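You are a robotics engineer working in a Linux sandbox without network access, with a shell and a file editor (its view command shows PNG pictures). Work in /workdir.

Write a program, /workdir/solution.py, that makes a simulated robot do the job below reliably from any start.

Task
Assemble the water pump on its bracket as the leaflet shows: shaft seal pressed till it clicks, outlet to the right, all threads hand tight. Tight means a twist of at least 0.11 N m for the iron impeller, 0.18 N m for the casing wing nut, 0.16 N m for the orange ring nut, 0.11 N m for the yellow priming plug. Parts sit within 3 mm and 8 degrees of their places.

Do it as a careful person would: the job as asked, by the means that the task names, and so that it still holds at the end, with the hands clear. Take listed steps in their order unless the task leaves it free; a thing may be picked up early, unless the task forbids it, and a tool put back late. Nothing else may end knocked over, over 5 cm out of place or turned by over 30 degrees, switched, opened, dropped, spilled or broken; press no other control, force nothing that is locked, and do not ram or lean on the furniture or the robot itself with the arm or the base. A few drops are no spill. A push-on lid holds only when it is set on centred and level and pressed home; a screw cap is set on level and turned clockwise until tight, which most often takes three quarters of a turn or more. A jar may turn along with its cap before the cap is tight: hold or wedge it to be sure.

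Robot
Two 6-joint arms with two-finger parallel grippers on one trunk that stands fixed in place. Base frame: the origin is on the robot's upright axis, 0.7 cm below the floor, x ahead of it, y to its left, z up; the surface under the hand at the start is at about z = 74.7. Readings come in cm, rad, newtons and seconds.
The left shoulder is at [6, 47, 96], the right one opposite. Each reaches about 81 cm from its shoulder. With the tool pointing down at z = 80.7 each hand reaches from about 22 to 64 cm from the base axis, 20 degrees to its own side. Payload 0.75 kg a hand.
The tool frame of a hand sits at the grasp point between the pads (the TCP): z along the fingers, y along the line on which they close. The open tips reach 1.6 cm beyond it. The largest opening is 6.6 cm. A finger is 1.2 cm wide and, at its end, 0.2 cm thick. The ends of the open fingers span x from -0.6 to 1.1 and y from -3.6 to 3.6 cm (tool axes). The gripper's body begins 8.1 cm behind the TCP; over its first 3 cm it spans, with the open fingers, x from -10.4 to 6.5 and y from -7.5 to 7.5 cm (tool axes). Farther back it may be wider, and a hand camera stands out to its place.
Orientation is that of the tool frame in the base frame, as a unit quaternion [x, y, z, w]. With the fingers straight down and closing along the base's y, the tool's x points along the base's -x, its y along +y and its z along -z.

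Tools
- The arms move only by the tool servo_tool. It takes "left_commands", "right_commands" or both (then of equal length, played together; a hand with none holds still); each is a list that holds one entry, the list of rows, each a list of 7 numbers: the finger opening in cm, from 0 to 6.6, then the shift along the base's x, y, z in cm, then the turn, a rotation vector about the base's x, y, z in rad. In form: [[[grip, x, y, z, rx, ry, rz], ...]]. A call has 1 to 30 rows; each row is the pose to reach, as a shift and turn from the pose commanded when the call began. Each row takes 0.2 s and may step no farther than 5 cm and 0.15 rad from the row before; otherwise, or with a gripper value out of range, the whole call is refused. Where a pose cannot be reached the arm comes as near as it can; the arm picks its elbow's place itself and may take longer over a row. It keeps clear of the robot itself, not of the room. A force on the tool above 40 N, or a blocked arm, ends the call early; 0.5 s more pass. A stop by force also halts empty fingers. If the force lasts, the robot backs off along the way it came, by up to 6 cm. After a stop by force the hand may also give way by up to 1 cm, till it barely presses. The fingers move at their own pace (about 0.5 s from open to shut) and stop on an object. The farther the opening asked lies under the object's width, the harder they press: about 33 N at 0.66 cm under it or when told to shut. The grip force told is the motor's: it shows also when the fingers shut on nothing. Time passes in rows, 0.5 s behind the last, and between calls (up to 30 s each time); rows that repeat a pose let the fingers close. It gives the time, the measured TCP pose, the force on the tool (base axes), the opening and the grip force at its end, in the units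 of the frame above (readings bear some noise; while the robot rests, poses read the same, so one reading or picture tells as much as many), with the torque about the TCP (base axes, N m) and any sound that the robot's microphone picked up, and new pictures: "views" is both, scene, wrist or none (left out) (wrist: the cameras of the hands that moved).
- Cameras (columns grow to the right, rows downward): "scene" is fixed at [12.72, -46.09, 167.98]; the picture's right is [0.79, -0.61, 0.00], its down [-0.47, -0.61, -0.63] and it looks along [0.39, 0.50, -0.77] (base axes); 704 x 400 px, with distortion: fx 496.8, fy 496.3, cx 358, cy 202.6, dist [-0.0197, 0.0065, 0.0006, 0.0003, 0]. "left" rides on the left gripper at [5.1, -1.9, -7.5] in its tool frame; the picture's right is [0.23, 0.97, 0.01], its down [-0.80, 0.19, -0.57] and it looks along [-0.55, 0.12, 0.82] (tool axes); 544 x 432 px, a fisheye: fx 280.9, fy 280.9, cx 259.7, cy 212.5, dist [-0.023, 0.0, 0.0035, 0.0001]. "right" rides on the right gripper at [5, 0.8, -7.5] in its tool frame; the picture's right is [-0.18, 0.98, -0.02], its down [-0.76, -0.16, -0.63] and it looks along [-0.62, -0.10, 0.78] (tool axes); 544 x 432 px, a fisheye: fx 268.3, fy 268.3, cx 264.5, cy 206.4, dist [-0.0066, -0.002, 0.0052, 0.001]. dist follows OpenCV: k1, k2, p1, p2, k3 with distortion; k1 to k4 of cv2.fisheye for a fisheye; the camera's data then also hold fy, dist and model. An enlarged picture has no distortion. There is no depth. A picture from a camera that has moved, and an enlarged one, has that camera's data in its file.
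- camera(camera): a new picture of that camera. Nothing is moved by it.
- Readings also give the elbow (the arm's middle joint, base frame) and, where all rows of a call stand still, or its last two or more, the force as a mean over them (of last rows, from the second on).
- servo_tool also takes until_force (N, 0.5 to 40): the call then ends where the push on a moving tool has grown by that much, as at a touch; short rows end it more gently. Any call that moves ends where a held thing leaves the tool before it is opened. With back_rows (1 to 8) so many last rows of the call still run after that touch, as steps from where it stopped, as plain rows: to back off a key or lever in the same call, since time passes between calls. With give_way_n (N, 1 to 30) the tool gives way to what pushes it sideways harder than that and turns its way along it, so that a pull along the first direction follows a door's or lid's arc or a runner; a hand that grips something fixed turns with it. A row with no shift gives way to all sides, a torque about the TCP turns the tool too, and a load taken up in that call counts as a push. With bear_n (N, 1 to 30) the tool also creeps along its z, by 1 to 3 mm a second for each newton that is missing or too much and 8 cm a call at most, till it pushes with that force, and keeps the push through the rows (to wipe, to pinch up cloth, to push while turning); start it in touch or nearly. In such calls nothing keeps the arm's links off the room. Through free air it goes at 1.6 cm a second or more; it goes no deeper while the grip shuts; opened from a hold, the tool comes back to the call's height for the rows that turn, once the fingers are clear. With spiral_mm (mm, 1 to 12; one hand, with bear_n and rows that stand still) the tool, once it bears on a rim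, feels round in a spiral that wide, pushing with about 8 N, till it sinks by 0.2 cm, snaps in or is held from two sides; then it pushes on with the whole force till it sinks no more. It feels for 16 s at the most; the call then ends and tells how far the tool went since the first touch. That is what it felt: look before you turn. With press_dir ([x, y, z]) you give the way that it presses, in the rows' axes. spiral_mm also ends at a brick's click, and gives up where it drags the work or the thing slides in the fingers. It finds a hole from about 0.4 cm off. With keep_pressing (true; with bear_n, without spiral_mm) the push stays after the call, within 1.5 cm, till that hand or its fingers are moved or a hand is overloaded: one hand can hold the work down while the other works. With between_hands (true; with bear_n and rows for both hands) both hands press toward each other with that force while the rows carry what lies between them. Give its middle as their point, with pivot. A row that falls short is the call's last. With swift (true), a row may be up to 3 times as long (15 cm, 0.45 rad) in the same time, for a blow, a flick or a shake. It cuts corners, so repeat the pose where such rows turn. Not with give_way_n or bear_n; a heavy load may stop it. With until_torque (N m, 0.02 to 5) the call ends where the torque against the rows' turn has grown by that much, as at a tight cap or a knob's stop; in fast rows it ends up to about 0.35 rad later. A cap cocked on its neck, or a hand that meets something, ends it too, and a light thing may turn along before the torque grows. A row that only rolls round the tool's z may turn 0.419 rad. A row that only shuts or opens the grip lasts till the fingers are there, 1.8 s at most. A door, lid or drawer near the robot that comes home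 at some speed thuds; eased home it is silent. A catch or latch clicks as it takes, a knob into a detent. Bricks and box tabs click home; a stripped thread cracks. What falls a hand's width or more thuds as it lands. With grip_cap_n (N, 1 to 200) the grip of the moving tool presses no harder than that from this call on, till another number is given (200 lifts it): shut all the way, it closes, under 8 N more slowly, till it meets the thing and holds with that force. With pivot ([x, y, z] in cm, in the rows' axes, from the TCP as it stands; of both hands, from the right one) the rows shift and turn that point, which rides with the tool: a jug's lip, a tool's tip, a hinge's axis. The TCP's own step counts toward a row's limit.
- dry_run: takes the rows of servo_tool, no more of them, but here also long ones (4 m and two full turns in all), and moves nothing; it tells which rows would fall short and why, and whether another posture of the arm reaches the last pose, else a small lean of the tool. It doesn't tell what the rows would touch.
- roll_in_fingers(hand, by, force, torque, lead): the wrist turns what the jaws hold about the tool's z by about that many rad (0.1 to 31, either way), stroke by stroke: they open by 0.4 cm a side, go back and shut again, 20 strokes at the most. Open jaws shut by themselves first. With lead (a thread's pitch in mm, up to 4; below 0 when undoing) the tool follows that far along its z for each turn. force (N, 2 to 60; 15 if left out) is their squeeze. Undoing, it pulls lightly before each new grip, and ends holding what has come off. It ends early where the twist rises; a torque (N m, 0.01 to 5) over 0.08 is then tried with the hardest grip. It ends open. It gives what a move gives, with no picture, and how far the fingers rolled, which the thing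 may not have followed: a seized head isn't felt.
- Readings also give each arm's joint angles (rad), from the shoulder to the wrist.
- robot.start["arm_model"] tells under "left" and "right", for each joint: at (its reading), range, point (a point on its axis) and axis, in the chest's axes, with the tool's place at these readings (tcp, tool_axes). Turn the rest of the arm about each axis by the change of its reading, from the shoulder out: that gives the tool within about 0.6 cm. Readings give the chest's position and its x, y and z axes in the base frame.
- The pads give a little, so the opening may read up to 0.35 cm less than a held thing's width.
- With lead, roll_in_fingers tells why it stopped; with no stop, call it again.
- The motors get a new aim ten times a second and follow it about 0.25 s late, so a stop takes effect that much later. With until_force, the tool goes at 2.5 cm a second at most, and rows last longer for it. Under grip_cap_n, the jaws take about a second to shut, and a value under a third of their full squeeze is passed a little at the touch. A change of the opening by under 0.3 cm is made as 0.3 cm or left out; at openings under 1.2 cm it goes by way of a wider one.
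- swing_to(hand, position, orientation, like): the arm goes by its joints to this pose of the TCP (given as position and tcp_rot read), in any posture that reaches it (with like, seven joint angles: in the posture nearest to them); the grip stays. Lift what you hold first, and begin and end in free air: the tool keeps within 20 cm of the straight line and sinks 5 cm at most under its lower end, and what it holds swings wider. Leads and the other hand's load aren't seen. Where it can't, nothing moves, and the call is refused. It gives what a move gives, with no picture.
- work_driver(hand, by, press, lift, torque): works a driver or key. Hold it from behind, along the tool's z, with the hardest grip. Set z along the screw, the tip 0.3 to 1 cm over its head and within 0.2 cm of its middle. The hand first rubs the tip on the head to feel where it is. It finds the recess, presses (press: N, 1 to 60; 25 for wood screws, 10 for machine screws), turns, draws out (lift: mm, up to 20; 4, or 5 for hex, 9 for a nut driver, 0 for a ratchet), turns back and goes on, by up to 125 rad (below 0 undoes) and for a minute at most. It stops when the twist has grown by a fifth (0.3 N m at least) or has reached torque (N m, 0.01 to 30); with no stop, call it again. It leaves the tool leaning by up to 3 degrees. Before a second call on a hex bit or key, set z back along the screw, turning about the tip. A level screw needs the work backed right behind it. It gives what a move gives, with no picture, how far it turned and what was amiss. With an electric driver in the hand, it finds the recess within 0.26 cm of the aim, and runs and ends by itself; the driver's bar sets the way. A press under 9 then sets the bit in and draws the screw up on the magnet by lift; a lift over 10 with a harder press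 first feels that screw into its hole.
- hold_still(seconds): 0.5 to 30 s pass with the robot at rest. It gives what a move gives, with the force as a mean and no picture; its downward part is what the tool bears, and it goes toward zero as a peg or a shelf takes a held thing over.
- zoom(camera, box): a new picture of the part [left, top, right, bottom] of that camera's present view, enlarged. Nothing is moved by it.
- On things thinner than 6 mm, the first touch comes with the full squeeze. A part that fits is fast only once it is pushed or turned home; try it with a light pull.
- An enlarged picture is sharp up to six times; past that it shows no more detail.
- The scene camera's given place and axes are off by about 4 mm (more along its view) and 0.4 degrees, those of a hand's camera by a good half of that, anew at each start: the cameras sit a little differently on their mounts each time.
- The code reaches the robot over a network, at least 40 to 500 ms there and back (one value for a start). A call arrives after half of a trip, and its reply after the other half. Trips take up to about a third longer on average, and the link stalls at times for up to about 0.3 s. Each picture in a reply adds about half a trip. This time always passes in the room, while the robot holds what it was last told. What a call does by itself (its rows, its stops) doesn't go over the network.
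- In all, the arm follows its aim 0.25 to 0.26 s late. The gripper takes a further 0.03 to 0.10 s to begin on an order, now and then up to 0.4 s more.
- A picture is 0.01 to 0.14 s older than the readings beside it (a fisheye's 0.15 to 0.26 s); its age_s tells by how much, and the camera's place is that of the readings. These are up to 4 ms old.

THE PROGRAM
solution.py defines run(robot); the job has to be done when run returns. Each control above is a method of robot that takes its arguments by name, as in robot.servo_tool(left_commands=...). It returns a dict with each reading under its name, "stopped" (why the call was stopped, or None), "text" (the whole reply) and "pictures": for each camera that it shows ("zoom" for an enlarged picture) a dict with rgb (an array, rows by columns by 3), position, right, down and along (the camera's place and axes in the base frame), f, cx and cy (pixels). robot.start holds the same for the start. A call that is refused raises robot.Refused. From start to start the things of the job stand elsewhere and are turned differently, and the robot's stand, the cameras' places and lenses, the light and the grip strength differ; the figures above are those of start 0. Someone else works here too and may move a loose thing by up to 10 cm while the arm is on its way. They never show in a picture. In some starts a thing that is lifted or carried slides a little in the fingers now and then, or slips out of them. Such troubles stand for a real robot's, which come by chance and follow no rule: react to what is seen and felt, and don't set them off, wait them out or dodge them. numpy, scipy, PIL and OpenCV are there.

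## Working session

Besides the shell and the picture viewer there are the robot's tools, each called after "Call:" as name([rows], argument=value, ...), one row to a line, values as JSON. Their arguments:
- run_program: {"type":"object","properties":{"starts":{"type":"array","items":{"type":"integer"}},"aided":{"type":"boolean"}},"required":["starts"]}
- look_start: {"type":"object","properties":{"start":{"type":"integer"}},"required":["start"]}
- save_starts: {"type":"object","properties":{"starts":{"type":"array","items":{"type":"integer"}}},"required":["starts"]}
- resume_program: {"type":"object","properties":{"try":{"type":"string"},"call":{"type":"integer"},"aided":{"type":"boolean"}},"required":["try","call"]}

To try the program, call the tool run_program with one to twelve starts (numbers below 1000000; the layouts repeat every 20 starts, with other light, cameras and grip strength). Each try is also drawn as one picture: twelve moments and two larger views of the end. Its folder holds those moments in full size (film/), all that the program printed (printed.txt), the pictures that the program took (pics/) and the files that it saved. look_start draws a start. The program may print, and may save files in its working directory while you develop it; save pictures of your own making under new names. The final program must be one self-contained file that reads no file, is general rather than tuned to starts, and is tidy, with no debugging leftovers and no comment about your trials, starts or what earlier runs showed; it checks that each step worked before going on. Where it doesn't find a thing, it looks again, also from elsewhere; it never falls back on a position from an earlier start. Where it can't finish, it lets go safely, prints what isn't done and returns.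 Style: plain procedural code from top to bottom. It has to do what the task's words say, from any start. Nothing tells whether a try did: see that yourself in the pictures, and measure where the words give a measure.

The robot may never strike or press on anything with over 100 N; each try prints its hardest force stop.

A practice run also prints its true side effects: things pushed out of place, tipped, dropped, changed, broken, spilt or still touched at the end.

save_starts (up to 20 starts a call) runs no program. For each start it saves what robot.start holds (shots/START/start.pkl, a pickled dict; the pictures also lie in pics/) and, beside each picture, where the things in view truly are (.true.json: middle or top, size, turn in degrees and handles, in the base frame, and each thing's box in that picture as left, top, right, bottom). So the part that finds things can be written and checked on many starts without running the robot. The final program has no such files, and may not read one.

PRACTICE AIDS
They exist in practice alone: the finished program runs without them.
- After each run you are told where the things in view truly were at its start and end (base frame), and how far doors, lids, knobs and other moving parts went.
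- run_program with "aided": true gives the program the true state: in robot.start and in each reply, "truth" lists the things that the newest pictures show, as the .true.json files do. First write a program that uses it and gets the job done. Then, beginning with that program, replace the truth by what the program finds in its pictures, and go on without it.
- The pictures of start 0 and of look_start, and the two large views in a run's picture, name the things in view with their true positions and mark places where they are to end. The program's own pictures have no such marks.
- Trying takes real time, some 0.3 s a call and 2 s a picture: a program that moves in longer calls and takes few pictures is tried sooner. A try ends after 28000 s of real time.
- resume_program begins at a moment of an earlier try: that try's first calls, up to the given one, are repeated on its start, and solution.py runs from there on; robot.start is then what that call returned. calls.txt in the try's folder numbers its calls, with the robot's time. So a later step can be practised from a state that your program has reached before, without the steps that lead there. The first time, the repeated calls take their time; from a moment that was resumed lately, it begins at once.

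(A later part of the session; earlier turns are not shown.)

```bash
cd /workdir/dev; grep 'seal\|SETB\|Error' ../runs/045_start*/out.txt | cut -c1-170; grep -c inspect ../runs/045_start*/out.txt; cat src/10_geometry.py src/50_screw.py; cat strip.py
```

```text
../runs/045_start238/out.txt:[181 c52] inspect seal [ 39.08 -37.36   0.13] tilt 12.35 -0.08
../runs/045_start238/out.txt:[184 c52] inspect seal [ 38.65 -37.13   0.27] tilt 19.59 0.03
../runs/045_start238/out.txt:[216 c69] found {'seal': [38.6, -37.1, 74.3]} []
../runs/045_start330/out.txt:[178 c50] inspect seal [ 35.39 -53.19   0.89] tilt 7.52 -0.05
../runs/045_start330/out.txt:[181 c51] inspect seal [ 35.63 -53.49   0.93] tilt 7.30 -0.07
../runs/045_start330/out.txt:[185 c51] inspect seal [ 74.8  -38.48  -0.17] tilt 0.61 0.06
../runs/045_start330/out.txt:[201 c57] found {'seal': [74.8, -38.5, 73.2]} []
../runs/045_start437/out.txt:[178 c51] inspect seal [ 73.98 -22.6    3.52] tilt 44.47 -0.05
../runs/045_start437/out.txt:[181 c52] inspect seal [ 74.72 -21.62   2.65] tilt 43.73 -0.17
../runs/045_start437/out.txt:[184 c52] inspect seal [ 71.56 -40.89  -0.19] tilt 1.63 0.06
../runs/045_start437/out.txt:[201 c62] found {'seal': [71.6, -40.9, 74.4]} []
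../runs/045_start238/out.txt:21
../runs/045_start330/out.txt:17
../runs/045_start437/out.txt:17
"""Assemble the water pump on its bracket with two arms and their hand cameras.

Lengths are in cm, angles in rad, and a pose is a 4 x 4 matrix in the base frame.
"""
from collections import namedtuple
from functools import cache, lru_cache, reduce
from operator import itemgetter

import cv2
import numpy as np
from numpy.linalg import inv, norm
from scipy import ndimage, sparse
from scipy.sparse.csgraph import connected_components
from scipy.spatial import ConvexHull, KDTree
from scipy.spatial.transform import Rotation

cv2.setNumThreads(1)

HANDS = ("left", "right")
OTHER = {"left": "right", "right": "left"}
UP = np.array([0.0, 0.0, 1.0])

LINK = {}    # the robot, its latest readings and the sounds that it has heard
ARM = {}     # per hand: calibration, commanded pose and grip
ROOM = {"size": 1.0}    # size of the kit, bench height, obstacles
# grips tried, things mistaken for parts, where lost parts last were, and threads that may have eased
PAST = {"grips": [], "mistakes": [], "places": {}, "eased": set()}
BODY = {}    # per thing: its kind, its pose, the hand that holds it and whether it is mounted


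class Setback(Exception):
    """A step has not worked out."""


# ---------------------------------------------------------------- geometry

def frame(turn=(0, 0, 0), shift=(0, 0, 0)):
    """Pose(s) from rotation vector(s) and shift(s)."""
    turn, shift = np.broadcast_arrays(np.asarray(turn, float), np.asarray(shift, float))
    pose = np.zeros(turn.shape[:-1] + (4, 4))
    matrix = Rotation.from_rotvec(turn.reshape(-1, 3).copy()).as_matrix()
    pose[..., :3, :3] = matrix.reshape(turn.shape + (3,))
    pose[..., :3, 3] = shift
    pose[..., 3, 3] = 1
    return pose


def spin(axis, angle):
    """Pose(s) turned about the x (0), y (1) or z (2) axis."""
    angle = np.asarray(angle, float)
    i, j = (axis + 1) % 3, (axis + 2) % 3
    pose = np.zeros(angle.shape + (4, 4)) + np.eye(4)
    pose[..., i, i] = pose[..., j, j] = np.cos(angle)
    pose[..., j, i] = np.sin(angle)
    pose[..., i, j] = -np.sin(angle)
    return pose


def shifted(pose, shift):
    return frame(shift=shift) @ pose


def turned(pose, point, angle):
    """The pose turned about the upright line through the point."""
    return frame(np.multiply.outer(angle, UP), point) @ frame(shift=-point) @ pose


def nudged(pose, twist):
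    """The pose turned about its own origin by twist[:3] and shifted by twist[3:]."""
    twist = np.asarray(twist, float)
    result = frame(twist[..., :3]) @ pose
    result[..., :3, 3] = pose[..., :3, 3] + twist[..., 3:]
    return result


def twist_between(start, end):
    """The twist that nudges start into end."""
    turn = end[..., :3, :3] @ np.swapaxes(start[..., :3, :3], -1, -2)
    return np.concatenate([Rotation.from_matrix(turn).as_rotvec(), end[..., :3, 3] - start[..., :3, 3]], -1)


def carry_points(pose, points):
    return np.asarray(points, float) @ np.swapaxes(pose[..., :3, :3], -1, -2) + (
        pose[:3, 3] if pose.ndim == 2 else pose[..., None, :3, 3])


def unit(vectors):
    return vectors / (norm(vectors, axis=-1, keepdims=True) + 1e-12)


def wrapped(angle, period=2 * np.pi):
    return (angle + period / 2) % period - period / 2


def yaw_of(pose):
    return np.arctan2(pose[..., 1, 0], pose[..., 0, 0])


def tilt_of(pose):
    return np.arccos(np.clip(pose[..., 2, 2], -1, 1))


def combinations(*values):
    """Every combination of the values, as one flat array for each."""
    return [grid.ravel() for grid in np.meshgrid(*values, indexing="ij")]


# ---------------------------------------------------------------- arms

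UPPER_ARM, FOREARM, TOOL_LENGTH, ELBOW_CRANK = 30.585, 30.0, 19.98, 0.196
FULL_OPEN = 6.6
PLATFORM = np.array([19.5, 85.0])    # x of the front and z of the top of what the arms stand on


def forward(hand, joints):
    """Tool pose(s) for six joint angles, counted alike for both arms."""
    waist, shoulder, elbow, twist, pitch, roll = np.moveaxis(np.asarray(joints, float), -1, 0)
    return (frame(shift=ARM[hand]["shoulder"]) @ spin(2, waist) @ spin(1, shoulder + ELBOW_CRANK)
            @ frame(shift=UP * UPPER_ARM) @ spin(1, elbow - ELBOW_CRANK) @ frame(shift=UP * FOREARM)
            @ spin(2, twist) @ spin(1, pitch) @ spin(2, roll) @ frame(shift=UP * TOOL_LENGTH))


def wrist_offset(hand, tool):
    return tool[..., :3, 3] - TOOL_LENGTH * tool[..., :3, 2] - ARM[hand]["shoulder"]


def inverse(hand, tool):
    """Joint angles for tool pose(s); where a pose is too far the arm is stretched, but never straight."""
    wrist = wrist_offset(hand, tool)
    cosine = (np.sum(wrist ** 2, -1) - UPPER_ARM ** 2 - FOREARM ** 2) / (2 * UPPER_ARM * FOREARM)
    bend = np.arccos(np.clip(cosine, -1, 0.962))
    waist = np.arctan2(wrist[..., 1], wrist[..., 0])
    lift = (np.arctan2(norm(wrist[..., :2], axis=-1), wrist[..., 2])
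            - np.arctan2(FOREARM * np.sin(bend), UPPER_ARM + FOREARM * np.cos(bend)))
    rest = spin(1, -lift - bend) @ spin(2, -waist) @ tool
    return np.stack([waist, lift - ELBOW_CRANK, bend + ELBOW_CRANK,
                     np.arctan2(rest[..., 1, 2], rest[..., 0, 2]), tilt_of(rest),
                     np.arctan2(rest[..., 2, 1], -rest[..., 2, 0])], -1)


def heading(hand, point):
    """Direction from the shoulder to the point(s), seen from above."""
    offset = np.asarray(point)[..., :2] - ARM[hand]["shoulder"][:2]
    return np.arctan2(offset[..., 1], offset[..., 0])


def leaning(point, direction, lean, roll=0.0):
    """Tool pose(s) at the point with the fingers leaning from straight down toward the direction."""
    return frame(shift=point) @ spin(2, direction) @ spin(1, np.pi - np.asarray(lean)) @ spin(2, roll)


def command(name, **arguments):
    reply = getattr(LINK["robot"], name)(**arguments)
    if "left_position" in reply:
        LINK["readings"] = reply
    LINK["heard"] += str(reply.get("heard") or "")
    return reply


def read_pose(hand):
    """The tool pose as the motors tell it."""
    readings = LINK["readings"]
    return frame(Rotation.from_quat(readings[hand + "_tcp_rot"]).as_rotvec(), readings[hand + "_position"])


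def gap_of(hand):
    return LINK["readings"][hand + "_finger_gap"]


def shut_on_nothing(hand):
    return gap_of(hand) < 0.06


def with_offsets(hand, pose, offsets):
    joints = inverse(hand, pose)
    return forward(hand, joints + offsets) @ inv(forward(hand, joints)) @ pose


def tool_pose(hand):
    """Where the tool truly is."""
    return ARM[hand]["base"] @ with_offsets(hand, read_pose(hand), ARM[hand]["offsets"])


def as_read(hand, pose):
    """What the motors read when the tool truly is at the pose(s)."""
    return with_offsets(hand, inv(ARM[hand]["base"]) @ pose, -ARM[hand]["offsets"])


def begin(robot):
    start = robot.start
    LINK.update(robot=robot, readings=start, heard="")
    for hand in HANDS:
        lens = {key: value for key, value in start["pictures"][hand].items() if key != "rgb"}
        ARM[hand] = dict(shoulder=np.add(start["chest position"], start["arm_model"][hand]["point"][1]),
                         offsets=np.zeros(6), base=np.eye(4), slack=np.zeros(6), grip=FULL_OPEN, lens=lens,
                         size=start["pictures"][hand]["rgb"].shape[1::-1],
                         mount=inv(read_pose(hand)) @ given_pose(lens), cast=0)
        ARM[hand]["aim"] = forward(hand, joints_now(hand) - sag_of(joints_now(hand)))


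# ---------------------------------------------------------------- cameras

def given_pose(picture):
    axes = np.column_stack([picture["right"], picture["down"], picture["along"]])
    return frame(Rotation.from_matrix(axes).as_rotvec(), picture["position"])


def fisheye_gain(view, angle):
    return 1 + sum(k * angle ** (2 * n + 2) for n, k in enumerate(view["dist"]))


def project(view, points):
    """Pixels of base-frame points in a hand picture or an enlarged one."""
    local = carry_points(inv(view["pose"]), points)
    if view.get("model") == "fisheye":
        radius = norm(local[..., :2], axis=-1, keepdims=True) + 1e-9
        angle = np.arctan2(radius, local[..., 2:])
        flat = local[..., :2] / radius * angle * fisheye_gain(view, np.minimum(angle, 1.3))
    else:
        flat = local[..., :2] / np.maximum(local[..., 2:], 1e-3)
    return flat * [view["f"], view.get("fy", view["f"])] + [view["cx"], view["cy"]]


def lens_rays(view, pixels):
    """Unit rays through the pixels, in the camera's own axes."""
    flat = (np.asarray(pixels, float) - [view["cx"], view["cy"]]) / [view["f"], view.get("fy", view["f"])]
    radius = norm(flat, axis=-1, keepdims=True) + 1e-9
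    angle = np.arctan(radius)
    if view.get("model") == "fisheye":
        for _ in range(6):
            angle = radius / fisheye_gain(view, angle)
    return np.concatenate([flat / radius * np.sin(angle), np.cos(angle)], -1)


def camera_now(hand):
    return dict(ARM[hand]["lens"], pose=tool_pose(hand) @ ARM[hand]["mount"])


def as_view(camera, picture):
    """A picture with its camera's true pose and the state of both grippers."""
    view = dict(picture, camera=camera, grippers={hand: (tool_pose(hand), gap_of(hand)) for hand in HANDS})
    if camera in HANDS:
        view.update(pose=camera_now(camera)["pose"], read=read_pose(camera))
    else:
        view.update(pose=given_pose(picture))
    return view


def snapshot(hand):
    return as_view(hand, command("camera", camera=hand)["pictures"][hand])


def close_up(hand, points, margin=0.5):
    """An enlarged picture that holds the points and a margin around them."""
    spots = np.reshape(points, (-1, 1, 3)) + margin * np.vstack([np.eye(3), -np.eye(3)])
    size = np.array(ARM[hand]["size"])
    pixels = np.clip(project(camera_now(hand), spots.reshape(-1, 3)), 0, size)
    half = np.clip(np.ptp(pixels, axis=0).max() / 2, 40, size.min() / 2)
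    middle = np.clip((pixels.min(0) + pixels.max(0)) / 2, half, size - half)
    box = [int(value) for value in np.r_[middle - half, middle + half]]
    return as_view(hand, command("zoom", camera=hand, box=box)["pictures"]["zoom"])


# ---------------------------------------------------------------- threads

NOTCH = np.pi / 36    # strokes are planned in steps of this angle
TIGHT = {"impeller": 0.11, "wing nut": 0.18, "plug": 0.11, "ring nut": 0.16}    # N m
MARGIN = 0.13    # by how much a single reading of the twist has to be higher


def free_opening(kind):
    """The opening at which the fingers can turn round the part."""
    return grips_of(kind)[1][abs(grips_of(kind)[0][:, 2, 1]) < 0.1].max() + 1.0


def idle_turns(kind):
    """For each grip, through what angle it may slip before it drives the part by its wings."""
    tools, widths, _ = grips_of(kind, True)
    ahead = tools[:, 0, 1] * tools[:, 1, 1]
    return np.maximum(0.9 - ahead * np.where(widths > 1.5, 6, 1), 0) * (widths > 1) * (kind in WINGED)


def stroke_lengths(hand, name, place):
    """For each turn of the part at that place and each grip, through what angle the hand can turn it clockwise."""
    tools, widths, _ = grips_of(kind_of(name), True)
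    poses = (frame(np.outer(NOTCH * np.arange(72), UP), place + 0.15 * UP)[:, None] @ tools).reshape(-1, 4, 4)
    _, first, same = np.unique(np.round(poses.reshape(-1, 16), 3) + 0.0, axis=0, return_index=True, return_inverse=True)
    fine = (strain(hand, shifted(poses[first], UP)) < 2.5) & (poses[first, 2, 2] < -0.52) & (abs(poses[first, 2, 1]) < 0.2)
    fine[fine] = crowding(poses[first[fine]], free_opening(kind_of(name)), name) < 0.85
    for width in set(widths):
        own = fine & (widths[first % len(tools)] == width)
        fine[own] = crowding(poses[first[own]], width, name) < 0.85
    fine = fine[same].reshape(72, -1)
    return NOTCH * (np.cumprod([np.roll(fine, back, 0) for back in range(37)], 0).sum(0) - 1)


def regrip(hand, body, goal, width):
    """Shut the fingers anew on a part that sits on its thread. Returns whether they hold it as they should."""
    opening, ends = free_opening(body["kind"]), np.array([tool_pose(hand), goal])
    way = forward(hand, np.linspace(*inverse(hand, ends), 20))
    arch = np.outer(np.interp(range(20), [0, 2, 14, 19], [0.4, 0.9, 0.9, 0.7]), UP)
    way = shifted(way, np.linspace(*carry_points(ends, [TIP])[:, 0], 20) + arch - carry_points(way, [TIP])[:, 0])
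    if norm(tip_miss(hand, goal)) > 1.5 or follow(hand, joints_for(hand, way), opening, trust=0.6):
        travel(hand, raised(hand, goal, depth_of(body, goal) + 1), opening)
    sink(hand, shifted(goal, 0.12 * UP), 0.4)
    settle(hand, goal, 0.13, 5)
    if norm(twist_between(tool_pose(hand), goal) * [4, 4, 4, 1, 1, 1]) > 0.9:
        say('REGRIP off', twist_between(tool_pose(hand), goal) * [57, 57, 57, 10, 10, 10])
        return False
    before = tip_miss(hand, goal)
    reckon_aim(hand)
    squeeze(hand, 0)
    say('regrip', before * 10, tip_miss(hand, goal) * 10, gap_of(hand), width)
    if (0.95 if body["kind"] == "wing nut" else width - 0.5) < gap_of(hand) < width + 0.4:
        body.update(hand=hand, held=inv(goal) @ body["pose"])
    else:
        say('REGRIP failed', gap_of(hand), width, tip_miss(hand, goal) * 10)
        squeeze(hand, opening)
    return body["hand"] == hand


def stroke(hand, body, angle, pace, press):
    """Turn the held part clockwise about its upright axis and let go under load. Returns the twist that it stood."""
    axis, gap = body["pose"][:3, 3], gap_of(hand)
    way = turned(shifted(body["pose"] @ inv(body["held"]), -press * UP), axis, np.linspace(0, -angle, 30))
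    way = way[:max([4, *np.flatnonzero(strain(hand, way) < np.inf) + 1])]
    held_up = "torque" in follow(hand, joints_for(hand, way[1:]), pace=pace, trust=0.0, until_torque=TIGHT[body["kind"]] + MARGIN)
    if held_up:
        follow(hand, joints_for(hand, turned(tool_pose(hand), axis, -0.08)), trust=0.0)
    say('twist', hand, round(np.degrees(angle)), 'lean', round(np.degrees(np.pi - tilt_of(way[0]))), 'err', (twist_between(way[-1], tool_pose(hand)) * [57, 57, 57, 10, 10, 10]).round(1), 'Fz', LINK['readings'][hand + '_contact_force'][2], 'Mz', LINK['readings'][hand + '_moment'][2], 'gap', gap, gap_of(hand))
    twist = (LINK["readings"][hand + "_moment"][2] + MARGIN * held_up) * (gap_of(hand) > gap - 0.35)
    let_go(hand, free_opening(body["kind"]))
    body["pose"] = frame(UP * yaw_of(body["pose"]), axis)
    return twist


def screw_home(hand, name, seat):
    """Turn the part down its thread, stroke by stroke, until it is tight. Returns the hand that did it."""
    body, axis = BODY[name], seat[:3, 3]
    kind = body["kind"]
    tools, widths, prices = grips_of(kind, True)
    lengths = np.array([stroke_lengths(own, name, axis) for own in HANDS])
    gains = 2 * np.sqrt(np.clip(lengths - idle_turns(kind), 0, 1.6)) + 0.3 * lengths
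    merits = np.where(lengths > 0, gains - 0.4 * prices - 1.5 * (np.pi - tilt_of(tools)) ** 2, -np.inf)
    say('strokes', np.degrees(lengths.max(2).max(1)), 'least', np.degrees((lengths - idle_turns(kind)).max(2).min(1)))
    twists, firm, unseen, was_down = [0.1], 0, 0, body["pose"][2, 3] < axis[2] + 0.2
    for _ in range(90):
        height, notch = max(body["pose"][2, 3] - axis[2], 0), round(yaw_of(body["pose"]) / NOTCH) % 72
        body["pose"] = frame(UP * yaw_of(body["pose"]), axis + height * UP)
        if body["hand"]:
            side, grip = HANDS.index(hand), norm(tools - inv(body["held"]), axis=(1, 2)).argmin()
        else:
            choices = merits[:, notch] + 0.7 * np.array([[own == hand] for own in HANDS])
            if choices.max() == -np.inf:
                raise Setback(f"no grip can turn the {name}")
            side, grip = np.unravel_index(choices.argmax(), choices.shape)
            hand = HANDS[side]
        firm_before, firm, slow = firm, 0, height < 0.25
        press = 0.15 if len(twists) > 1 or was_down or body["hand"] else 0.45    # harder until the thread has caught
        most, pace = (0.22, 0.3) if was_down and len(twists) < 5 else (1.8, 0.5) if slow else (3.1, 1.0)
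        if body["hand"] or regrip(hand, body, turned(body["pose"], axis, -0.03) @ tools[grip], widths[grip]):
            twists.append(stroke(hand, body, np.clip(lengths[side, notch, grip], 0.2, most), pace, press))
            spare = twists[-1] - min(np.median(twists[:12]), 0.1 if was_down else 0.2) - TIGHT[kind]
            firm = (firm_before + 1 + 2 * spare / MARGIN) * (spare > 0)
        if not sight(hand, name, 0.1, True):
            rise(hand, depth_of(body, tool_pose(hand)) + 1.5)
            unseen += not sight(hand, name, 0.3, True)
        say('TORQUE', twists[-1] - np.median(twists[:12]), firm, 'height', body['pose'][2, 3] - axis[2], 'tilt', round(np.degrees(tilt_of(body['pose']))), 'yaw', round(np.degrees(yaw_of(body['pose']))), near_truth(body))
        if unseen > 1 or not on_guide(name):
            raise Setback(f"the {name} is not on its thread")
        if firm >= 3 and body["pose"][2, 3] - axis[2] < min(0.15 + 0.02 * firm, 0.35):
            return hand
        if not firm and abs(wrapped(yaw_of(body["pose"]) - notch * NOTCH, np.pi if slow else 2 * np.pi)) < 0.2:
            merits[side] -= 0.3 * (norm(tools - tools[grip], axis=(1, 2)) < 0.6) + 0.3 * (abs(widths - widths[grip]) < 0.1)
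    raise Setback(f"the {name} does not get tight")
"""src/*.py without the lines that only serve development"""
import ast, builtins, glob, re, sys
lines = ''.join(open(p).read() for p in sorted(glob.glob('/workdir/dev/src/*.py'))).split('\n')
text = '\n'.join(l for l in lines if not re.search(r'\b(say|show|dump)\(|^\s*before = tip_miss', l))
tree = ast.parse(text)
stored = {n.id for n in ast.walk(tree) if isinstance(n, ast.Name) and isinstance(n.ctx, ast.Store)}
stored |= {n.name for n in ast.walk(tree) if isinstance(n, (ast.FunctionDef, ast.ClassDef, ast.ExceptHandler))}
stored |= {n.arg for n in ast.walk(tree) if isinstance(n, ast.arg)} | {n.asname or n.name for n in ast.walk(tree) if isinstance(n, ast.alias)}
loaded = {n.id for n in ast.walk(tree) if isinstance(n, ast.Name) and isinstance(n.ctx, ast.Load)}
print('undefined', loaded - stored - set(dir(builtins)), 'unused', stored - loaded - {'_', 'run', None}, file=sys.stderr)
for f in tree.body:
    if isinstance(f, ast.FunctionDef):
        s = {n.id for n in ast.walk(f) if isinstance(n, ast.Name) and isinstance(n.ctx, ast.Store)} | {n.arg for n in ast.walk(f) if isinstance(n, ast.arg)}
        l = {n.id for n in ast.walk(f) if isinstance(n, ast.Name) and isinstance(n.ctx, ast.Load)}
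        if s - l - {'_'}: print(f.name, 'unused', s - l - {'_'}, file=sys.stderr)
sys.stdout.write(text)
```

```bash
cd /workdir/dev; grep 'inspect' ../runs/0{28,29,3?,40}_start*/out.txt | grep -v 'inspect seal' | awk '$NF>-0.15 && $NF<=-0.06' | cut -c9-140; echo; cat src/14_solids.py src/15_shapes.py src/30_calib.py
```

```text
028_start248/out.txt:[1679 c190] inspect washer [52.39 -6.15  7.92] tilt 7.47 -0.08
028_start248/out.txt:[1983 c257] inspect washer [80.46 58.37  0.31] tilt 36.82 -0.14
028_start254/out.txt:[182 c66] inspect plug [67.18 56.61  0.48] tilt 62.22 -0.09
028_start254/out.txt:[185 c66] inspect plug [65.46 58.62  0.37] tilt 65.46 -0.10
028_start255/out.txt:[1034 c154] inspect wing nut 1 [54.45 10.15  9.43] tilt 174.01 -0.09
029_start261/out.txt:[181 c67] inspect plug [51.15 -6.13 -0.18] tilt 63.06 -0.09
029_start262/out.txt:[182 c62] inspect plug [59.8  56.13  0.55] tilt 58.69 -0.13
029_start273/out.txt:[182 c221] inspect plug [62.7  54.84  1.12] tilt 62.56 -0.10
029_start273/out.txt:[185 c222] inspect plug [61.52 55.66  2.92] tilt 177.09 -0.12
029_start273/out.txt:[3234 c614] inspect casing [ 33.83 -12.25   0.12] tilt 0.26 -0.08
029_start273/out.txt:[3238 c614] inspect casing [ 33.74 -12.19   0.15] tilt 0.29 -0.12
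030_start273/out.txt:[772 c8] inspect gasket [ 53.38 -10.65   3.67] tilt 29.17 -0.14
035_start281/out.txt:[1575 c227] inspect plug [ 32.   -10.02   0.55] tilt 62.81 -0.11
035_start297/out.txt:[1643 c213] inspect plug [66.02  0.22  0.27] tilt 58.42 -0.13
035_start298/out.txt:[184 c53] inspect plug [67.12 55.11  0.67] tilt 54.09 -0.14
036_start305/out.txt:[199 c66] inspect wing nut 3 [37.09 52.67  2.17] tilt 175.16 -0.07
038_start337/out.txt:[272 c77] inspect plug [41.97 12.73  1.58] tilt 60.51 -0.10
040_start339/out.txt:[1321 c155] inspect wing nut 3 [ 44.65 -13.1    9.58] tilt 8.00 -0.09



# ---------------------------------------------------------------- solids

def lathe(outline, at=(0, 0, 0), turn=(0, 0, 0)):
    """A solid of revolution; the outline runs anticlockwise as radius, height, radius, height ..."""
    return dict(outline=np.reshape(outline, (-1, 2)).astype(float), half=0, pose=frame(turn, at))


def prism(outline, half, at=(0, 0, 0), turn=(0, 0, 0)):
    """An outline in x and z, drawn out by half to either side along y."""
    return dict(lathe(outline, at, turn), half=half)


def loft(*sections):
    """The convex solid through rectangles given as z, least x, greatest x, least y, greatest y."""
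    corners = np.array([[(x0, y0, z), (x1, y0, z), (x1, y1, z), (x0, y1, z)] for z, x0, x1, y0, y1 in sections], float)
    return dict(corners=corners, pose=np.eye(4))


def around(angles, *pieces):
    return [dict(piece, pose=spin(2, angle) @ piece["pose"]) for angle in angles for piece in pieces]


def piece_distance(piece, points):
    local = carry_points(inv(piece["pose"]), points).astype(np.float32)
    if "corners" in piece:
        planes = ConvexHull(piece["corners"].reshape(-1, 3)).equations.astype(np.float32)
        return reduce(np.maximum, (local @ plane[:3] + plane[3] for plane in planes))
    x, z = local[:, 0] if piece["half"] else np.hypot(local[:, 0], local[:, 1]), local[:, 2]
    nearest, inside = np.full(len(x), 1e4, np.float32), np.zeros(len(x), bool)
    for (x0, z0), (x1, z1) in zip(piece["outline"].tolist(), np.roll(piece["outline"], -1, 0).tolist()):
        dx, dz, u, v = x1 - x0, z1 - z0, x - x0, z - z0
        inside ^= ((z0 > z) != (z1 > z)) & ((v * dx - u * dz) * dz > 0)
        if piece["half"] or x0 or x1:
            share = np.clip((u * dx + v * dz) / (dx * dx + dz * dz), 0, 1)
            nearest = np.minimum(nearest, (u - share * dx) ** 2 + (v - share * dz) ** 2)
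    distance = np.where(inside, -np.sqrt(nearest), np.sqrt(nearest))
    return np.maximum(distance, abs(local[:, 1]) - piece["half"]) if piece["half"] else distance


def piece_edges(piece, eye):
    """Middles and spans of short bits of the piece's creases, and of its contour as seen from the eye."""
    curves = np.zeros((2, 0, 3))
    if "corners" in piece:
        corners = piece["corners"]
        ends = np.vstack([corners[:1], corners[:-1]]), np.vstack([np.roll(corners[:1], 1, 1), corners[1:]])
    else:
        corner, following = piece["outline"], np.roll(piece["outline"], -1, 0)
        normal = unit((following - corner)[:, ::-1] * [1, -1])
        sharp = corner[np.sum(normal * np.roll(normal, 1, 0), 1) < 0.9]
        if piece["half"]:
            ends = [np.vstack([np.insert(points, 1, side * piece["half"], 1) for points, side in run])
                    for run in ([(corner, 1), (corner, -1), (sharp, 1)], [(following, 1), (following, -1), (sharp, -1)])]
        else:
            def revolved(points, angles):
                return np.stack(np.broadcast_arrays(points[:, :1] * np.cos(angles), points[:, :1] * np.sin(angles),
                                                    points[:, 1:]), -1).reshape(-1, 3)

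            x, y, z = carry_points(inv(piece["pose"]), eye)
            convex = normal[:, 0] > 0.1
            cosine = np.sum(normal * (corner - [0, z]), 1)[convex] / (normal[convex, 0] * np.hypot(x, y) + 1e-9)
            angles = np.arctan2(y, x) + np.arccos(np.clip(cosine, -1, 1))[:, None] * [1, -1]
            last = np.where(abs(cosine[:, None]) < 1, following[convex], corner[convex])
            ends = revolved(corner[convex], angles), revolved(last, angles)
            angles = np.arange(120) * np.pi / 60
            curves = revolved(sharp, angles), revolved(sharp * [np.pi / 60, 0], angles + np.pi / 2)
    start, span = ends[0].reshape(-1, 1, 3), (ends[1] - ends[0]).reshape(-1, 1, 3) / 24
    points = np.vstack([curves[0], (start + span * np.arange(0.5, 24)[:, None]).reshape(-1, 3)])
    return carry_points(piece["pose"], points), np.vstack([curves[1], np.repeat(span[:, 0], 24, 0)]) @ piece["pose"][:3, :3].T


@cache
def solid(kind):
    """The kind's signed distance on a grid, its bounds, and points on its skin."""
    points = np.vstack([piece_edges(piece, 30 * UP)[0] for piece in SHAPES[kind]])
    low, high = points.min(0), points.max(0)
    cell = (np.prod(high - low + 0.5) / 1.5e5) ** (1 / 3)
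    axes = [np.arange(a - 3 * cell, b + 4 * cell, cell) for a, b in zip(low, high)]
    nodes = np.column_stack(combinations(*axes))
    grid = reduce(np.minimum, (piece_distance(piece, nodes) for piece in SHAPES[kind]))
    skin = nodes[abs(grid) < cell / 2]
    skin = skin[np.argsort(-norm(skin - (low + high) / 2, axis=1))]
    skin = skin[np.unique(np.round(skin / max(0.25, 3 * cell)), axis=0, return_index=True)[1]]
    return dict(grid=grid.reshape([len(axis) for axis in axes]), origin=low - 3 * cell, cell=cell, low=low, high=high, skin=skin)


def size_of(kind):
    return 1.0 if kind in ("finger", "gripper") else ROOM["size"]


def distance_to(kind, pose, points):
    """Signed distance of the points from a solid at the pose(s)."""
    shape, size = solid(kind), size_of(kind)
    index = (carry_points(inv(pose), points) / size - shape["origin"]) / shape["cell"]
    inner = np.clip(index, 0, np.array(shape["grid"].shape) - 1)
    near = ndimage.map_coordinates(shape["grid"], inner.reshape(-1, 3).T, order=1).reshape(inner.shape[:-1])
    return size * np.copysign(np.hypot(near, norm(index - inner, axis=-1) * shape["cell"]), near)


def skin_of(kind, pose):
    return carry_points(pose, solid(kind)["skin"] * size_of(kind))


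def gripper_solids(tool, gap):
    tip, finger = tool @ frame(shift=TIP), frame(shift=[0, gap / 2, 0])
    return [("finger", tip @ finger), ("finger", tip @ np.diag([1.0, -1, 1, 1]) @ finger), ("gripper", tool)]


def in_sight(points, eye, solids):
    """Which of the points no solid hides from the eye; right before the eye a near miss counts as a hit."""
    seen = np.ones(len(points), bool)
    rays = unit(eye - points)
    for kind, pose in solids:
        shape, far = solid(kind), norm(eye - points, axis=1) - (2.5 if kind == "gripper" else 1.0)
        offset = carry_points(pose, (shape["low"] + shape["high"]) / 2) - points
        ahead = np.sum(offset * rays, 1)
        chord = np.sqrt(np.maximum(norm(shape["high"] - shape["low"]) ** 2 / 3.6 - np.sum(offset ** 2, 1) + ahead ** 2, 0))
        along, end = np.maximum(ahead - chord, shape["cell"]), np.minimum(ahead + chord, far)
        for _ in range(30):
            live = np.flatnonzero(seen & (along < end))
            if not len(live):
                break
            distance = distance_to(kind, pose, points[live] + along[live, None] * rays[live])
            seen[live] = distance > np.where(along > far - 2.5, 0.25, -0.2 * shape["cell"])[live]
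            along[live] += np.maximum(distance, 0.7 * shape["cell"] + 0.03 * along[live])
    return seen


def standing(without=None):
    """The known solids that no hand holds."""
    return [(body["kind"], body["pose"]) for name, body in BODY.items() if name != without and not body["hand"]]


def assembly(without=None):
    return [(body["kind"], body["pose"]) for name, body in BODY.items() if name != without and body["mounted"]]


def load_of(hand):
    return next((body for body in BODY.values() if body["hand"] == hand), None)


# ---------------------------------------------------------------- the gripper and the kit

ORDER = ["seal", "shim", "impeller", "gasket", "diffuser", "neck ring", "casing", "wing nut 1", "wing nut 2", "wing nut 3",
         "washer", "plug", "valve", "hose tail", "ring nut"]
STUD_ANGLES = np.radians([90, -30, -150])
STUD_CIRCLE = 5.8
PRONGS = {"bracket": np.vstack(carry_points(spin(2, STUD_ANGLES), [[STUD_CIRCLE, 0, height] for height in (5.75, 5, 4.2)])),
          "wing nut": np.array([[1.2, 0, 1.25], [-1.2, 0, 1.25]])}    # thin ends that a hand could catch on
PORT = np.array([0, -6.35, 4.28])
QUARTER = np.pi / 2
DROOP = 2.2    # how far the gasket hangs down when it is held by its wall
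WINGED = ("wing nut", "plug")
TIP = np.array([0.35, 0.05, 1.5])    # middle of the fingers' ends in the tool frame


def ring(inner, outer, height, bevel):
    return lathe([inner + bevel, 0, outer - bevel, 0, outer, bevel, outer, height - bevel,
                  outer - bevel, height, inner + bevel, height, inner, height - bevel, inner, bevel])


SHAPES = {
    "finger": [loft((0, -0.505, 0.505, -0.01, 0.15), (-4.6, -2.105, 1.405, 0.45, 2.2)),
               loft((-4.6, -2.1, 1.4, 0.45, 2.2), (-6.5, -3, 2.5, 0.8, 2.6), (-9, -2.5, 1.7, 1.0, 2.7))],
    "gripper": [loft((-7.3, -2.3, 1.9, -7.6, 7.6), (-10.2, -4.1, 1.9, -7.6, 7.6)),
                loft((-10, -4, 2.2, -2.8, 2.8), (-21, -3.5, 3, -3.2, 3.2)),
                loft((-9.4, -11, -9.5, -2.8, 2.8), (-12, -11.8, -3, -2.8, 2.8), (-14, -8.5, -3, -2.8, 2.8)),
                loft((-7, 4.8, 6.4, -3, 3), (-9.4, 1.5, 6.4, -3, 3))],
    "bracket": [lathe([0, -2.75, 4, -2.75, 4, -0.77, 5.5, -0.77, 5.5, 0, 4.5, 0, 4.5, 0.3, 4.4, 0.4, 4.3, 0.4, 4.2, 0.3,
                       4.2, 0, 0.59, 0, 0.59, 2.35, 0.46, 2.5, 0, 2.5]),
                *around(STUD_ANGLES, lathe([0, -0.77, 0.88, -0.77, 0.88, -0.01, 0.29, -0.01, 0.29, 5.8, 0.175, 6, 0, 6],
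                                           (STUD_CIRCLE, 0, 0))),
                prism([-7.25, -3.3, 7.25, -3.3, 7.25, -2.75, -7.25, -2.75], 7.25)],
    "seal": [lathe([0.62, 0, 1.25, 0, 1.25, 0.32, 1.12, 0.32, 1.12, 0.87, 1.22, 0.87, 1.22, 1.16, 0.62, 1.16])],
    "shim": [ring(0.615, 1.115, 0.2, 0.042)],
    "impeller": [lathe([0.62, 0, 3.35, 0, 3.35, 0.3, 0.96, 0.3, 0.96, 2.43, 0.81, 2.58, 0, 2.58, 0, 1.4, 0.62, 1.4])],
    "gasket": [ring(4.55, 5.22, 0.28, 0.05)],
    "diffuser": [lathe([3.7, 0, 4.14, 0, 4.14, 3, 3.94, 3.2, 1.52, 3.2, 1.52, 4.87, 1.42, 4.97, 1.19, 4.97, 1.19, 2.9,
                        3.7, 2.9])],
    "neck ring": [ring(1.6, 2.24, 0.64, 0.06)],
    "casing": [lathe([4.55, 0, 5.2, 0, 5.2, 0.43, 4.92, 0.7, 4.92, 3.64, 4.53, 4.13, 2, 4.13, 2, 6.6, 1.92, 6.73,
                      1.58, 6.73, 1.58, 3.75, 4.55, 3.6]),
               *around(STUD_ANGLES, lathe([0.33, 0, 0.765, 0, 0.765, 4.3, 0.48, 4.3, 0.33, 4.15], (STUD_CIRCLE, 0, 0))),
               lathe([0.8, 4.6, 1.24, 4.6, 1.24, 9.04, 0.8, 9.04], (0, 0, 1.79), (QUARTER, 0, 0)),
               lathe([0.685, -1.6, 1.107, -2, 1.107, 0, 0.685, 0], PORT)],
    "wing nut": [lathe([0.315, 0, 0.67, 0, 0.562, 0.865, 0.315, 0.865]),
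                 *around([0, np.pi], prism([0.45, 0.16, 0.67, 0.16, 1.42, 0.78, 1.435, 1.28, 1.325, 1.5, 0.71, 1.5,
                                            0.45, 0.865], 0.124))],
    "washer": [ring(0.68, 1.1, 0.25, 0.045)],
    "plug": [lathe([0, 0, 0.535, 0, 0.655, 0.12, 0.655, 1.08, 1.125, 1.08, 1.125, 1.48, 0, 1.48]),
             prism([-1.09, 1.48, 1.09, 1.48, 1.09, 2.85, -1.09, 2.85], 0.25)],
    "valve": [lathe([0, 0, 1.35, 0, 1.5, 0.15, 1.5, 0.72, 1.98, 0.72, 1.98, 1.02, 0.79, 1.02, 0.79, 2.12, 0.645, 2.27,
                     0, 2.27])],
    "hose tail": [lathe([0.85, 0, 1.97, 0, 1.97, 0.355, 1.2, 0.355, 1.2, 4.2, 1.055, 4.38, 0.85, 4.38])],
    "ring nut": [lathe([2.05, 0, 2.58, 0, 2.58, 1.92, 2.39, 2.1, 1.27, 2.1, 1.27, 1.72, 2.05, 1.72])],
}


# ---------------------------------------------------------------- self-calibration

# x, y to the hand's own side, z, lean, direction of the lean from straight out, roll
SURVEY = [(33, 18, 96, 0.00, 0.0, -0.6), (34, 2, 95, 0.10, 0.0, 0.7), (42, 4, 99, 0.25, -1.2, 1.3),
          (50, 3, 95, 0.35, 0.6, -0.4), (47, 16, 100, 0.25, 1.3, -1.2), (58, 16, 94, 0.30, -0.3, 0.3),
          (44, 28, 94, 0.00, 0.0, 1.5), (55, 27, 97, 0.05, 0.0, 2.5), (58, 28, 99, 0.20, 0.0, -1.3),
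          (62, 38, 95, 0.25, -0.9, -0.4), (54, 40, 99, 0.05, 0.0, 1.2), (50, 44, 98, 0.30, 1.2, 0.0),
          (52, 50, 99, 0.00, 0.0, -2.5), (43, 58, 99, 0.10, 0.0, -1.2), (30, 55, 98, 0.05, 0.0, -0.1),
          (44, 43, 99, 0.00, 0.0, 1.9), (33, 41, 97, 0.10, -1.0, 1.0), (34, 42, 96, 0.15, 0.0, -1.6),
          (32, 30, 98, 0.35, 0.0, 0.2)]


def survey(hand):
    """Pictures of the hand's half of the bench from many sides."""
    side = 1 if hand == "left" else -1
    views = []
    for x, y, z, lean, direction, roll in SURVEY:
        point = np.array([x, side * y, z], float)
        swing(hand, leaning(point, heading(hand, point) - side * direction, lean, -side * (roll + direction)), FULL_OPEN)
        command("hold_still", seconds=0.5)
        views.append(snapshot(hand))
    park(hand)
    return views


def find_fingers(hand, views):
    """What stays dark in all of one hand's pictures is its fingers: mask them, and set the camera's mount by them."""
    steady = np.mean([view["rgb"] for view in views], axis=0).astype(np.uint8)
    bright = cv2.GaussianBlur(steady.max(axis=2), (0, 0), 2)
    ARM[hand]["clear"] = cv2.erode((bright > 0.55 * np.percentile(bright, 80)).astype(np.uint8), np.ones((11, 11)))
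    view = dict(ARM[hand]["lens"], rgb=steady, pose=ARM[hand]["mount"], grippers={})
    fingers = gripper_solids(np.eye(4), views[0]["grippers"][hand][1])[:2]
    shift, _ = best_shift(fingers, [view], [0.6, 0.6, 0.6])
    move, _, _ = fit([(kind, shifted(pose, shift)) for kind, pose in fingers], [view], np.repeat([0.004, 0.3], 3),
                     blurs=(5, 3, 1.5, 1, 0.7))
    ARM[hand]["seen mount"] = inv(move @ frame(shift=shift)) @ ARM[hand]["mount"]


def bench_plane(points):
    """Height at the base's axis and slopes of the nearly level plane that holds the most widely spread points."""
    points = points[(abs(points[:, 0] - 50) < 30) & (abs(points[:, 1]) < 55)]
    weights = KDTree(points).query_ball_point(points, 4, return_length=True) ** -0.8
    planes = np.column_stack(combinations(np.arange(-12, 3, 0.1) + np.median(points[:, 2]), *[np.linspace(-0.015, 0.015, 7)] * 2))
    return max(planes, key=lambda plane: (abs(plane[0] + points[:, :2] @ plane[1:] - points[:, 2]) < 0.2) @ weights)


def features_of(view):
    spots, looks = cv2.SIFT_create(1500, contrastThreshold=0.008).detectAndCompute(
        cv2.cvtColor(view["rgb"], cv2.COLOR_RGB2GRAY), ARM[view["camera"]]["clear"])
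    return lens_rays(view, np.array([spot.pt for spot in spots]) - 0.25), np.sqrt(looks / looks.sum(axis=1, keepdims=True))


def feature_tracks(views, features, guided):
    """Spots seen in three or more pictures: for each sighting its picture, its spot and its ray."""
    rays, looks = zip(*features)
    sights = [(ray @ view["pose"][:3, :3].T).astype(np.float32) for ray, view in zip(rays, views)]
    first = np.cumsum([0] + [len(ray) for ray in rays])
    gazes = np.array([carry_points(view["pose"], 30 * UP) for view in views])
    links = []
    for i in range(len(views)):
        for j in np.flatnonzero(norm(gazes[:i] - gazes[i], axis=1) < 36):
            slack = 0.2 if not guided else 0.006 if views[i]["camera"] == views[j]["camera"] else 0.025
            planes = unit(np.cross(sights[i], views[j]["pose"][:3, 3] - views[i]["pose"][:3, 3])).astype(np.float32)
            distance = np.where(abs(planes @ sights[j].T) < slack, 1 - looks[i] @ looks[j].T, np.float32(0.14))
            there, best = distance.argmin(axis=1), distance.min(axis=1)
            distance[np.arange(len(there)), there] = 1
            here = np.flatnonzero(best < 0.55 * distance.min(axis=1))
            there = there[here]
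            if not guided and len(set(there)) >= 20:
                flat = [ray[:, :2] / ray[:, 2:] for ray in (rays[i][here], rays[j][there])]
                agree = cv2.findEssentialMat(*flat, np.eye(3), cv2.RANSAC, 0.99, 0.005, 200)[1].ravel() > 0
                here, there = here[agree], there[agree]
            if len(set(there)) >= (6 if guided else 20):
                links.append(np.c_[first[i] + here, first[j] + there])
    links = np.vstack(links)
    graph = sparse.coo_matrix((np.ones(len(links)), links.T), (first[-1], first[-1]))
    spot = connected_components(graph, directed=False)[1]
    picture = np.repeat(np.arange(len(views)), np.diff(first))
    sightings = np.bincount(spot)
    distinct = np.bincount(np.unique(spot * len(views) + picture) // len(views))
    keep = ((sightings >= 3) & (distinct == sightings))[spot]
    return picture[keep], np.unique(spot[keep], return_inverse=True)[1], np.vstack(rays)[keep]


def adjust_bundle(views, picture, spot, rays):
    """Bundle adjustment for the arms' errors and the height of the level bench. Returns the spots in space."""
    count = len(views)
    spread = np.r_[np.tile(np.repeat([0.008, 0.05, 0.003, 0.06, 0.004, 0.2], 3), 2), np.tile(np.repeat([0.001, 0.03], 3), count)]

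    def arm_model(hand, own):
        shoulder = frame(shift=ARM[hand]["shoulder"])
        return dict(offsets=own[:6], mount=nudged(ARM[hand]["seen mount"], own[6:12]),
                    base=nudged(shoulder, own[12:]) @ inv(shoulder))

    def camera_poses(state):
        poses = []
        for hand, own in zip(HANDS, state[:36].reshape(2, 18)):
            arm = arm_model(hand, own)
            read = np.array([view["read"] for view in views if view["camera"] == hand])
            poses.append(arm["base"] @ with_offsets(hand, read, arm["offsets"]) @ arm["mount"])
        return nudged(np.concatenate(poses), state[36:].reshape(-1, 6))

    def triangulate(poses):
        sight = np.einsum("nij,nj->ni", poses[picture, :3, :3], rays)
        across = np.eye(3) - sight[:, :, None] * sight[:, None]
        matrix, target = np.zeros((spot.max() + 1, 3, 3)), np.zeros((spot.max() + 1, 3, 1))
        np.add.at(matrix, spot, across + 1e-3 * np.eye(3))
        np.add.at(target, spot, across @ poses[picture, :3, 3:] + 1e-3 * (poses[picture, :3, 3] + 35 * sight)[..., None])
        return np.linalg.solve(matrix, target)[..., 0]

    state = np.zeros(len(spread))
    for step in range(30):
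        poses = camera_poses(state)
        if step in (0, 5, 10, 16):
            points = triangulate(poses)
        offset = points[spot] - poses[picture, :3, 3]
        reach, toward = np.maximum(norm(offset, axis=1), 5), unit(offset)
        sight = np.einsum("nij,nj->ni", poses[picture, :3, :3], rays)
        miss = norm(toward - sight, axis=1)
        noise = max(0.0015, 0.05 * 0.8 ** step)
        weight = 1 / np.hypot(noise, miss)
        by_point = (np.eye(3) - toward[:, :, None] * toward[:, None]) / reach[:, None, None]
        blocks = np.concatenate([np.cross(np.eye(3), sight[:, None]), -by_point, by_point], 2) * weight[:, None, None]
        columns = np.c_[6 * picture[:, None] + np.arange(6), 6 * count + 3 * spot[:, None] + np.arange(3)]
        slope = sparse.csr_matrix((blocks.ravel(), (np.repeat(np.arange(3 * len(miss)), 9),
                                                    np.repeat(columns, 3, axis=0).ravel())))
        pull = slope.T @ ((toward - sight) * weight[:, None]).ravel()
        normal = (slope.T @ slope).tocsc()
        cut = 6 * count
        level = np.zeros(points.shape)
        if step == 22:
            plane = bench_plane(points)
            ROOM["bench"] = plane @ [1, 50, 0]
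        if step >= 22:
            above = points[:, 2] - (plane[0] + points[:, :2] @ plane[1:] if step == 22 else ROOM["bench"])
            level[:, 2] = (abs(above) < 0.4) * (abs(points[:, 1]) < 55) / (0.08 ** 2 + 2 * above ** 2)
            pull[cut:] += (level * (points - ROOM["bench"])).ravel()
        own = (normal[cut:, cut:] + sparse.diags(2e-3 + level.ravel())).tobsr((3, 3))
        own = sparse.bsr_matrix((inv(own.data), own.indices, own.indptr))
        mixed = normal[:cut, cut:]
        chain = np.hstack([np.column_stack([twist_between(poses, camera_poses(state + probe)).ravel() / 1e-4
                                            for probe in 1e-4 * np.eye(len(state))[:36]]), np.eye(cut)])
        reduced = chain.T @ (normal[:cut, :cut] - mixed @ own @ mixed.T).toarray() @ chain
        change = -np.linalg.solve(reduced + np.diag(spread ** -2),
                                  chain.T @ (pull[:cut] - mixed @ (own @ pull[cut:])) + state / spread ** 2)
        state += change
        points -= np.clip((own @ (pull[cut:] + mixed.T @ (chain @ change))).reshape(-1, 3), -5, 5)
    for hand, own in zip(HANDS, state[:36].reshape(2, 18)):
        ARM[hand].update(arm_model(hand, own))
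    for view, pose in zip(views, camera_poses(state)):
        view.update(pose=pose, grippers={view["camera"]: (pose @ inv(ARM[view["camera"]]["mount"]), FULL_OPEN)})
    return points[np.bincount(spot, miss < 0.003) >= 3]


def calibrate(views):
    for hand in HANDS:
        find_fingers(hand, [view for view in views if view["camera"] == hand])
    features = [features_of(view) for view in views]
    for guided in (False, True):
        ROOM["spots"] = adjust_bundle(views, *feature_tracks(views, features, guided))
```

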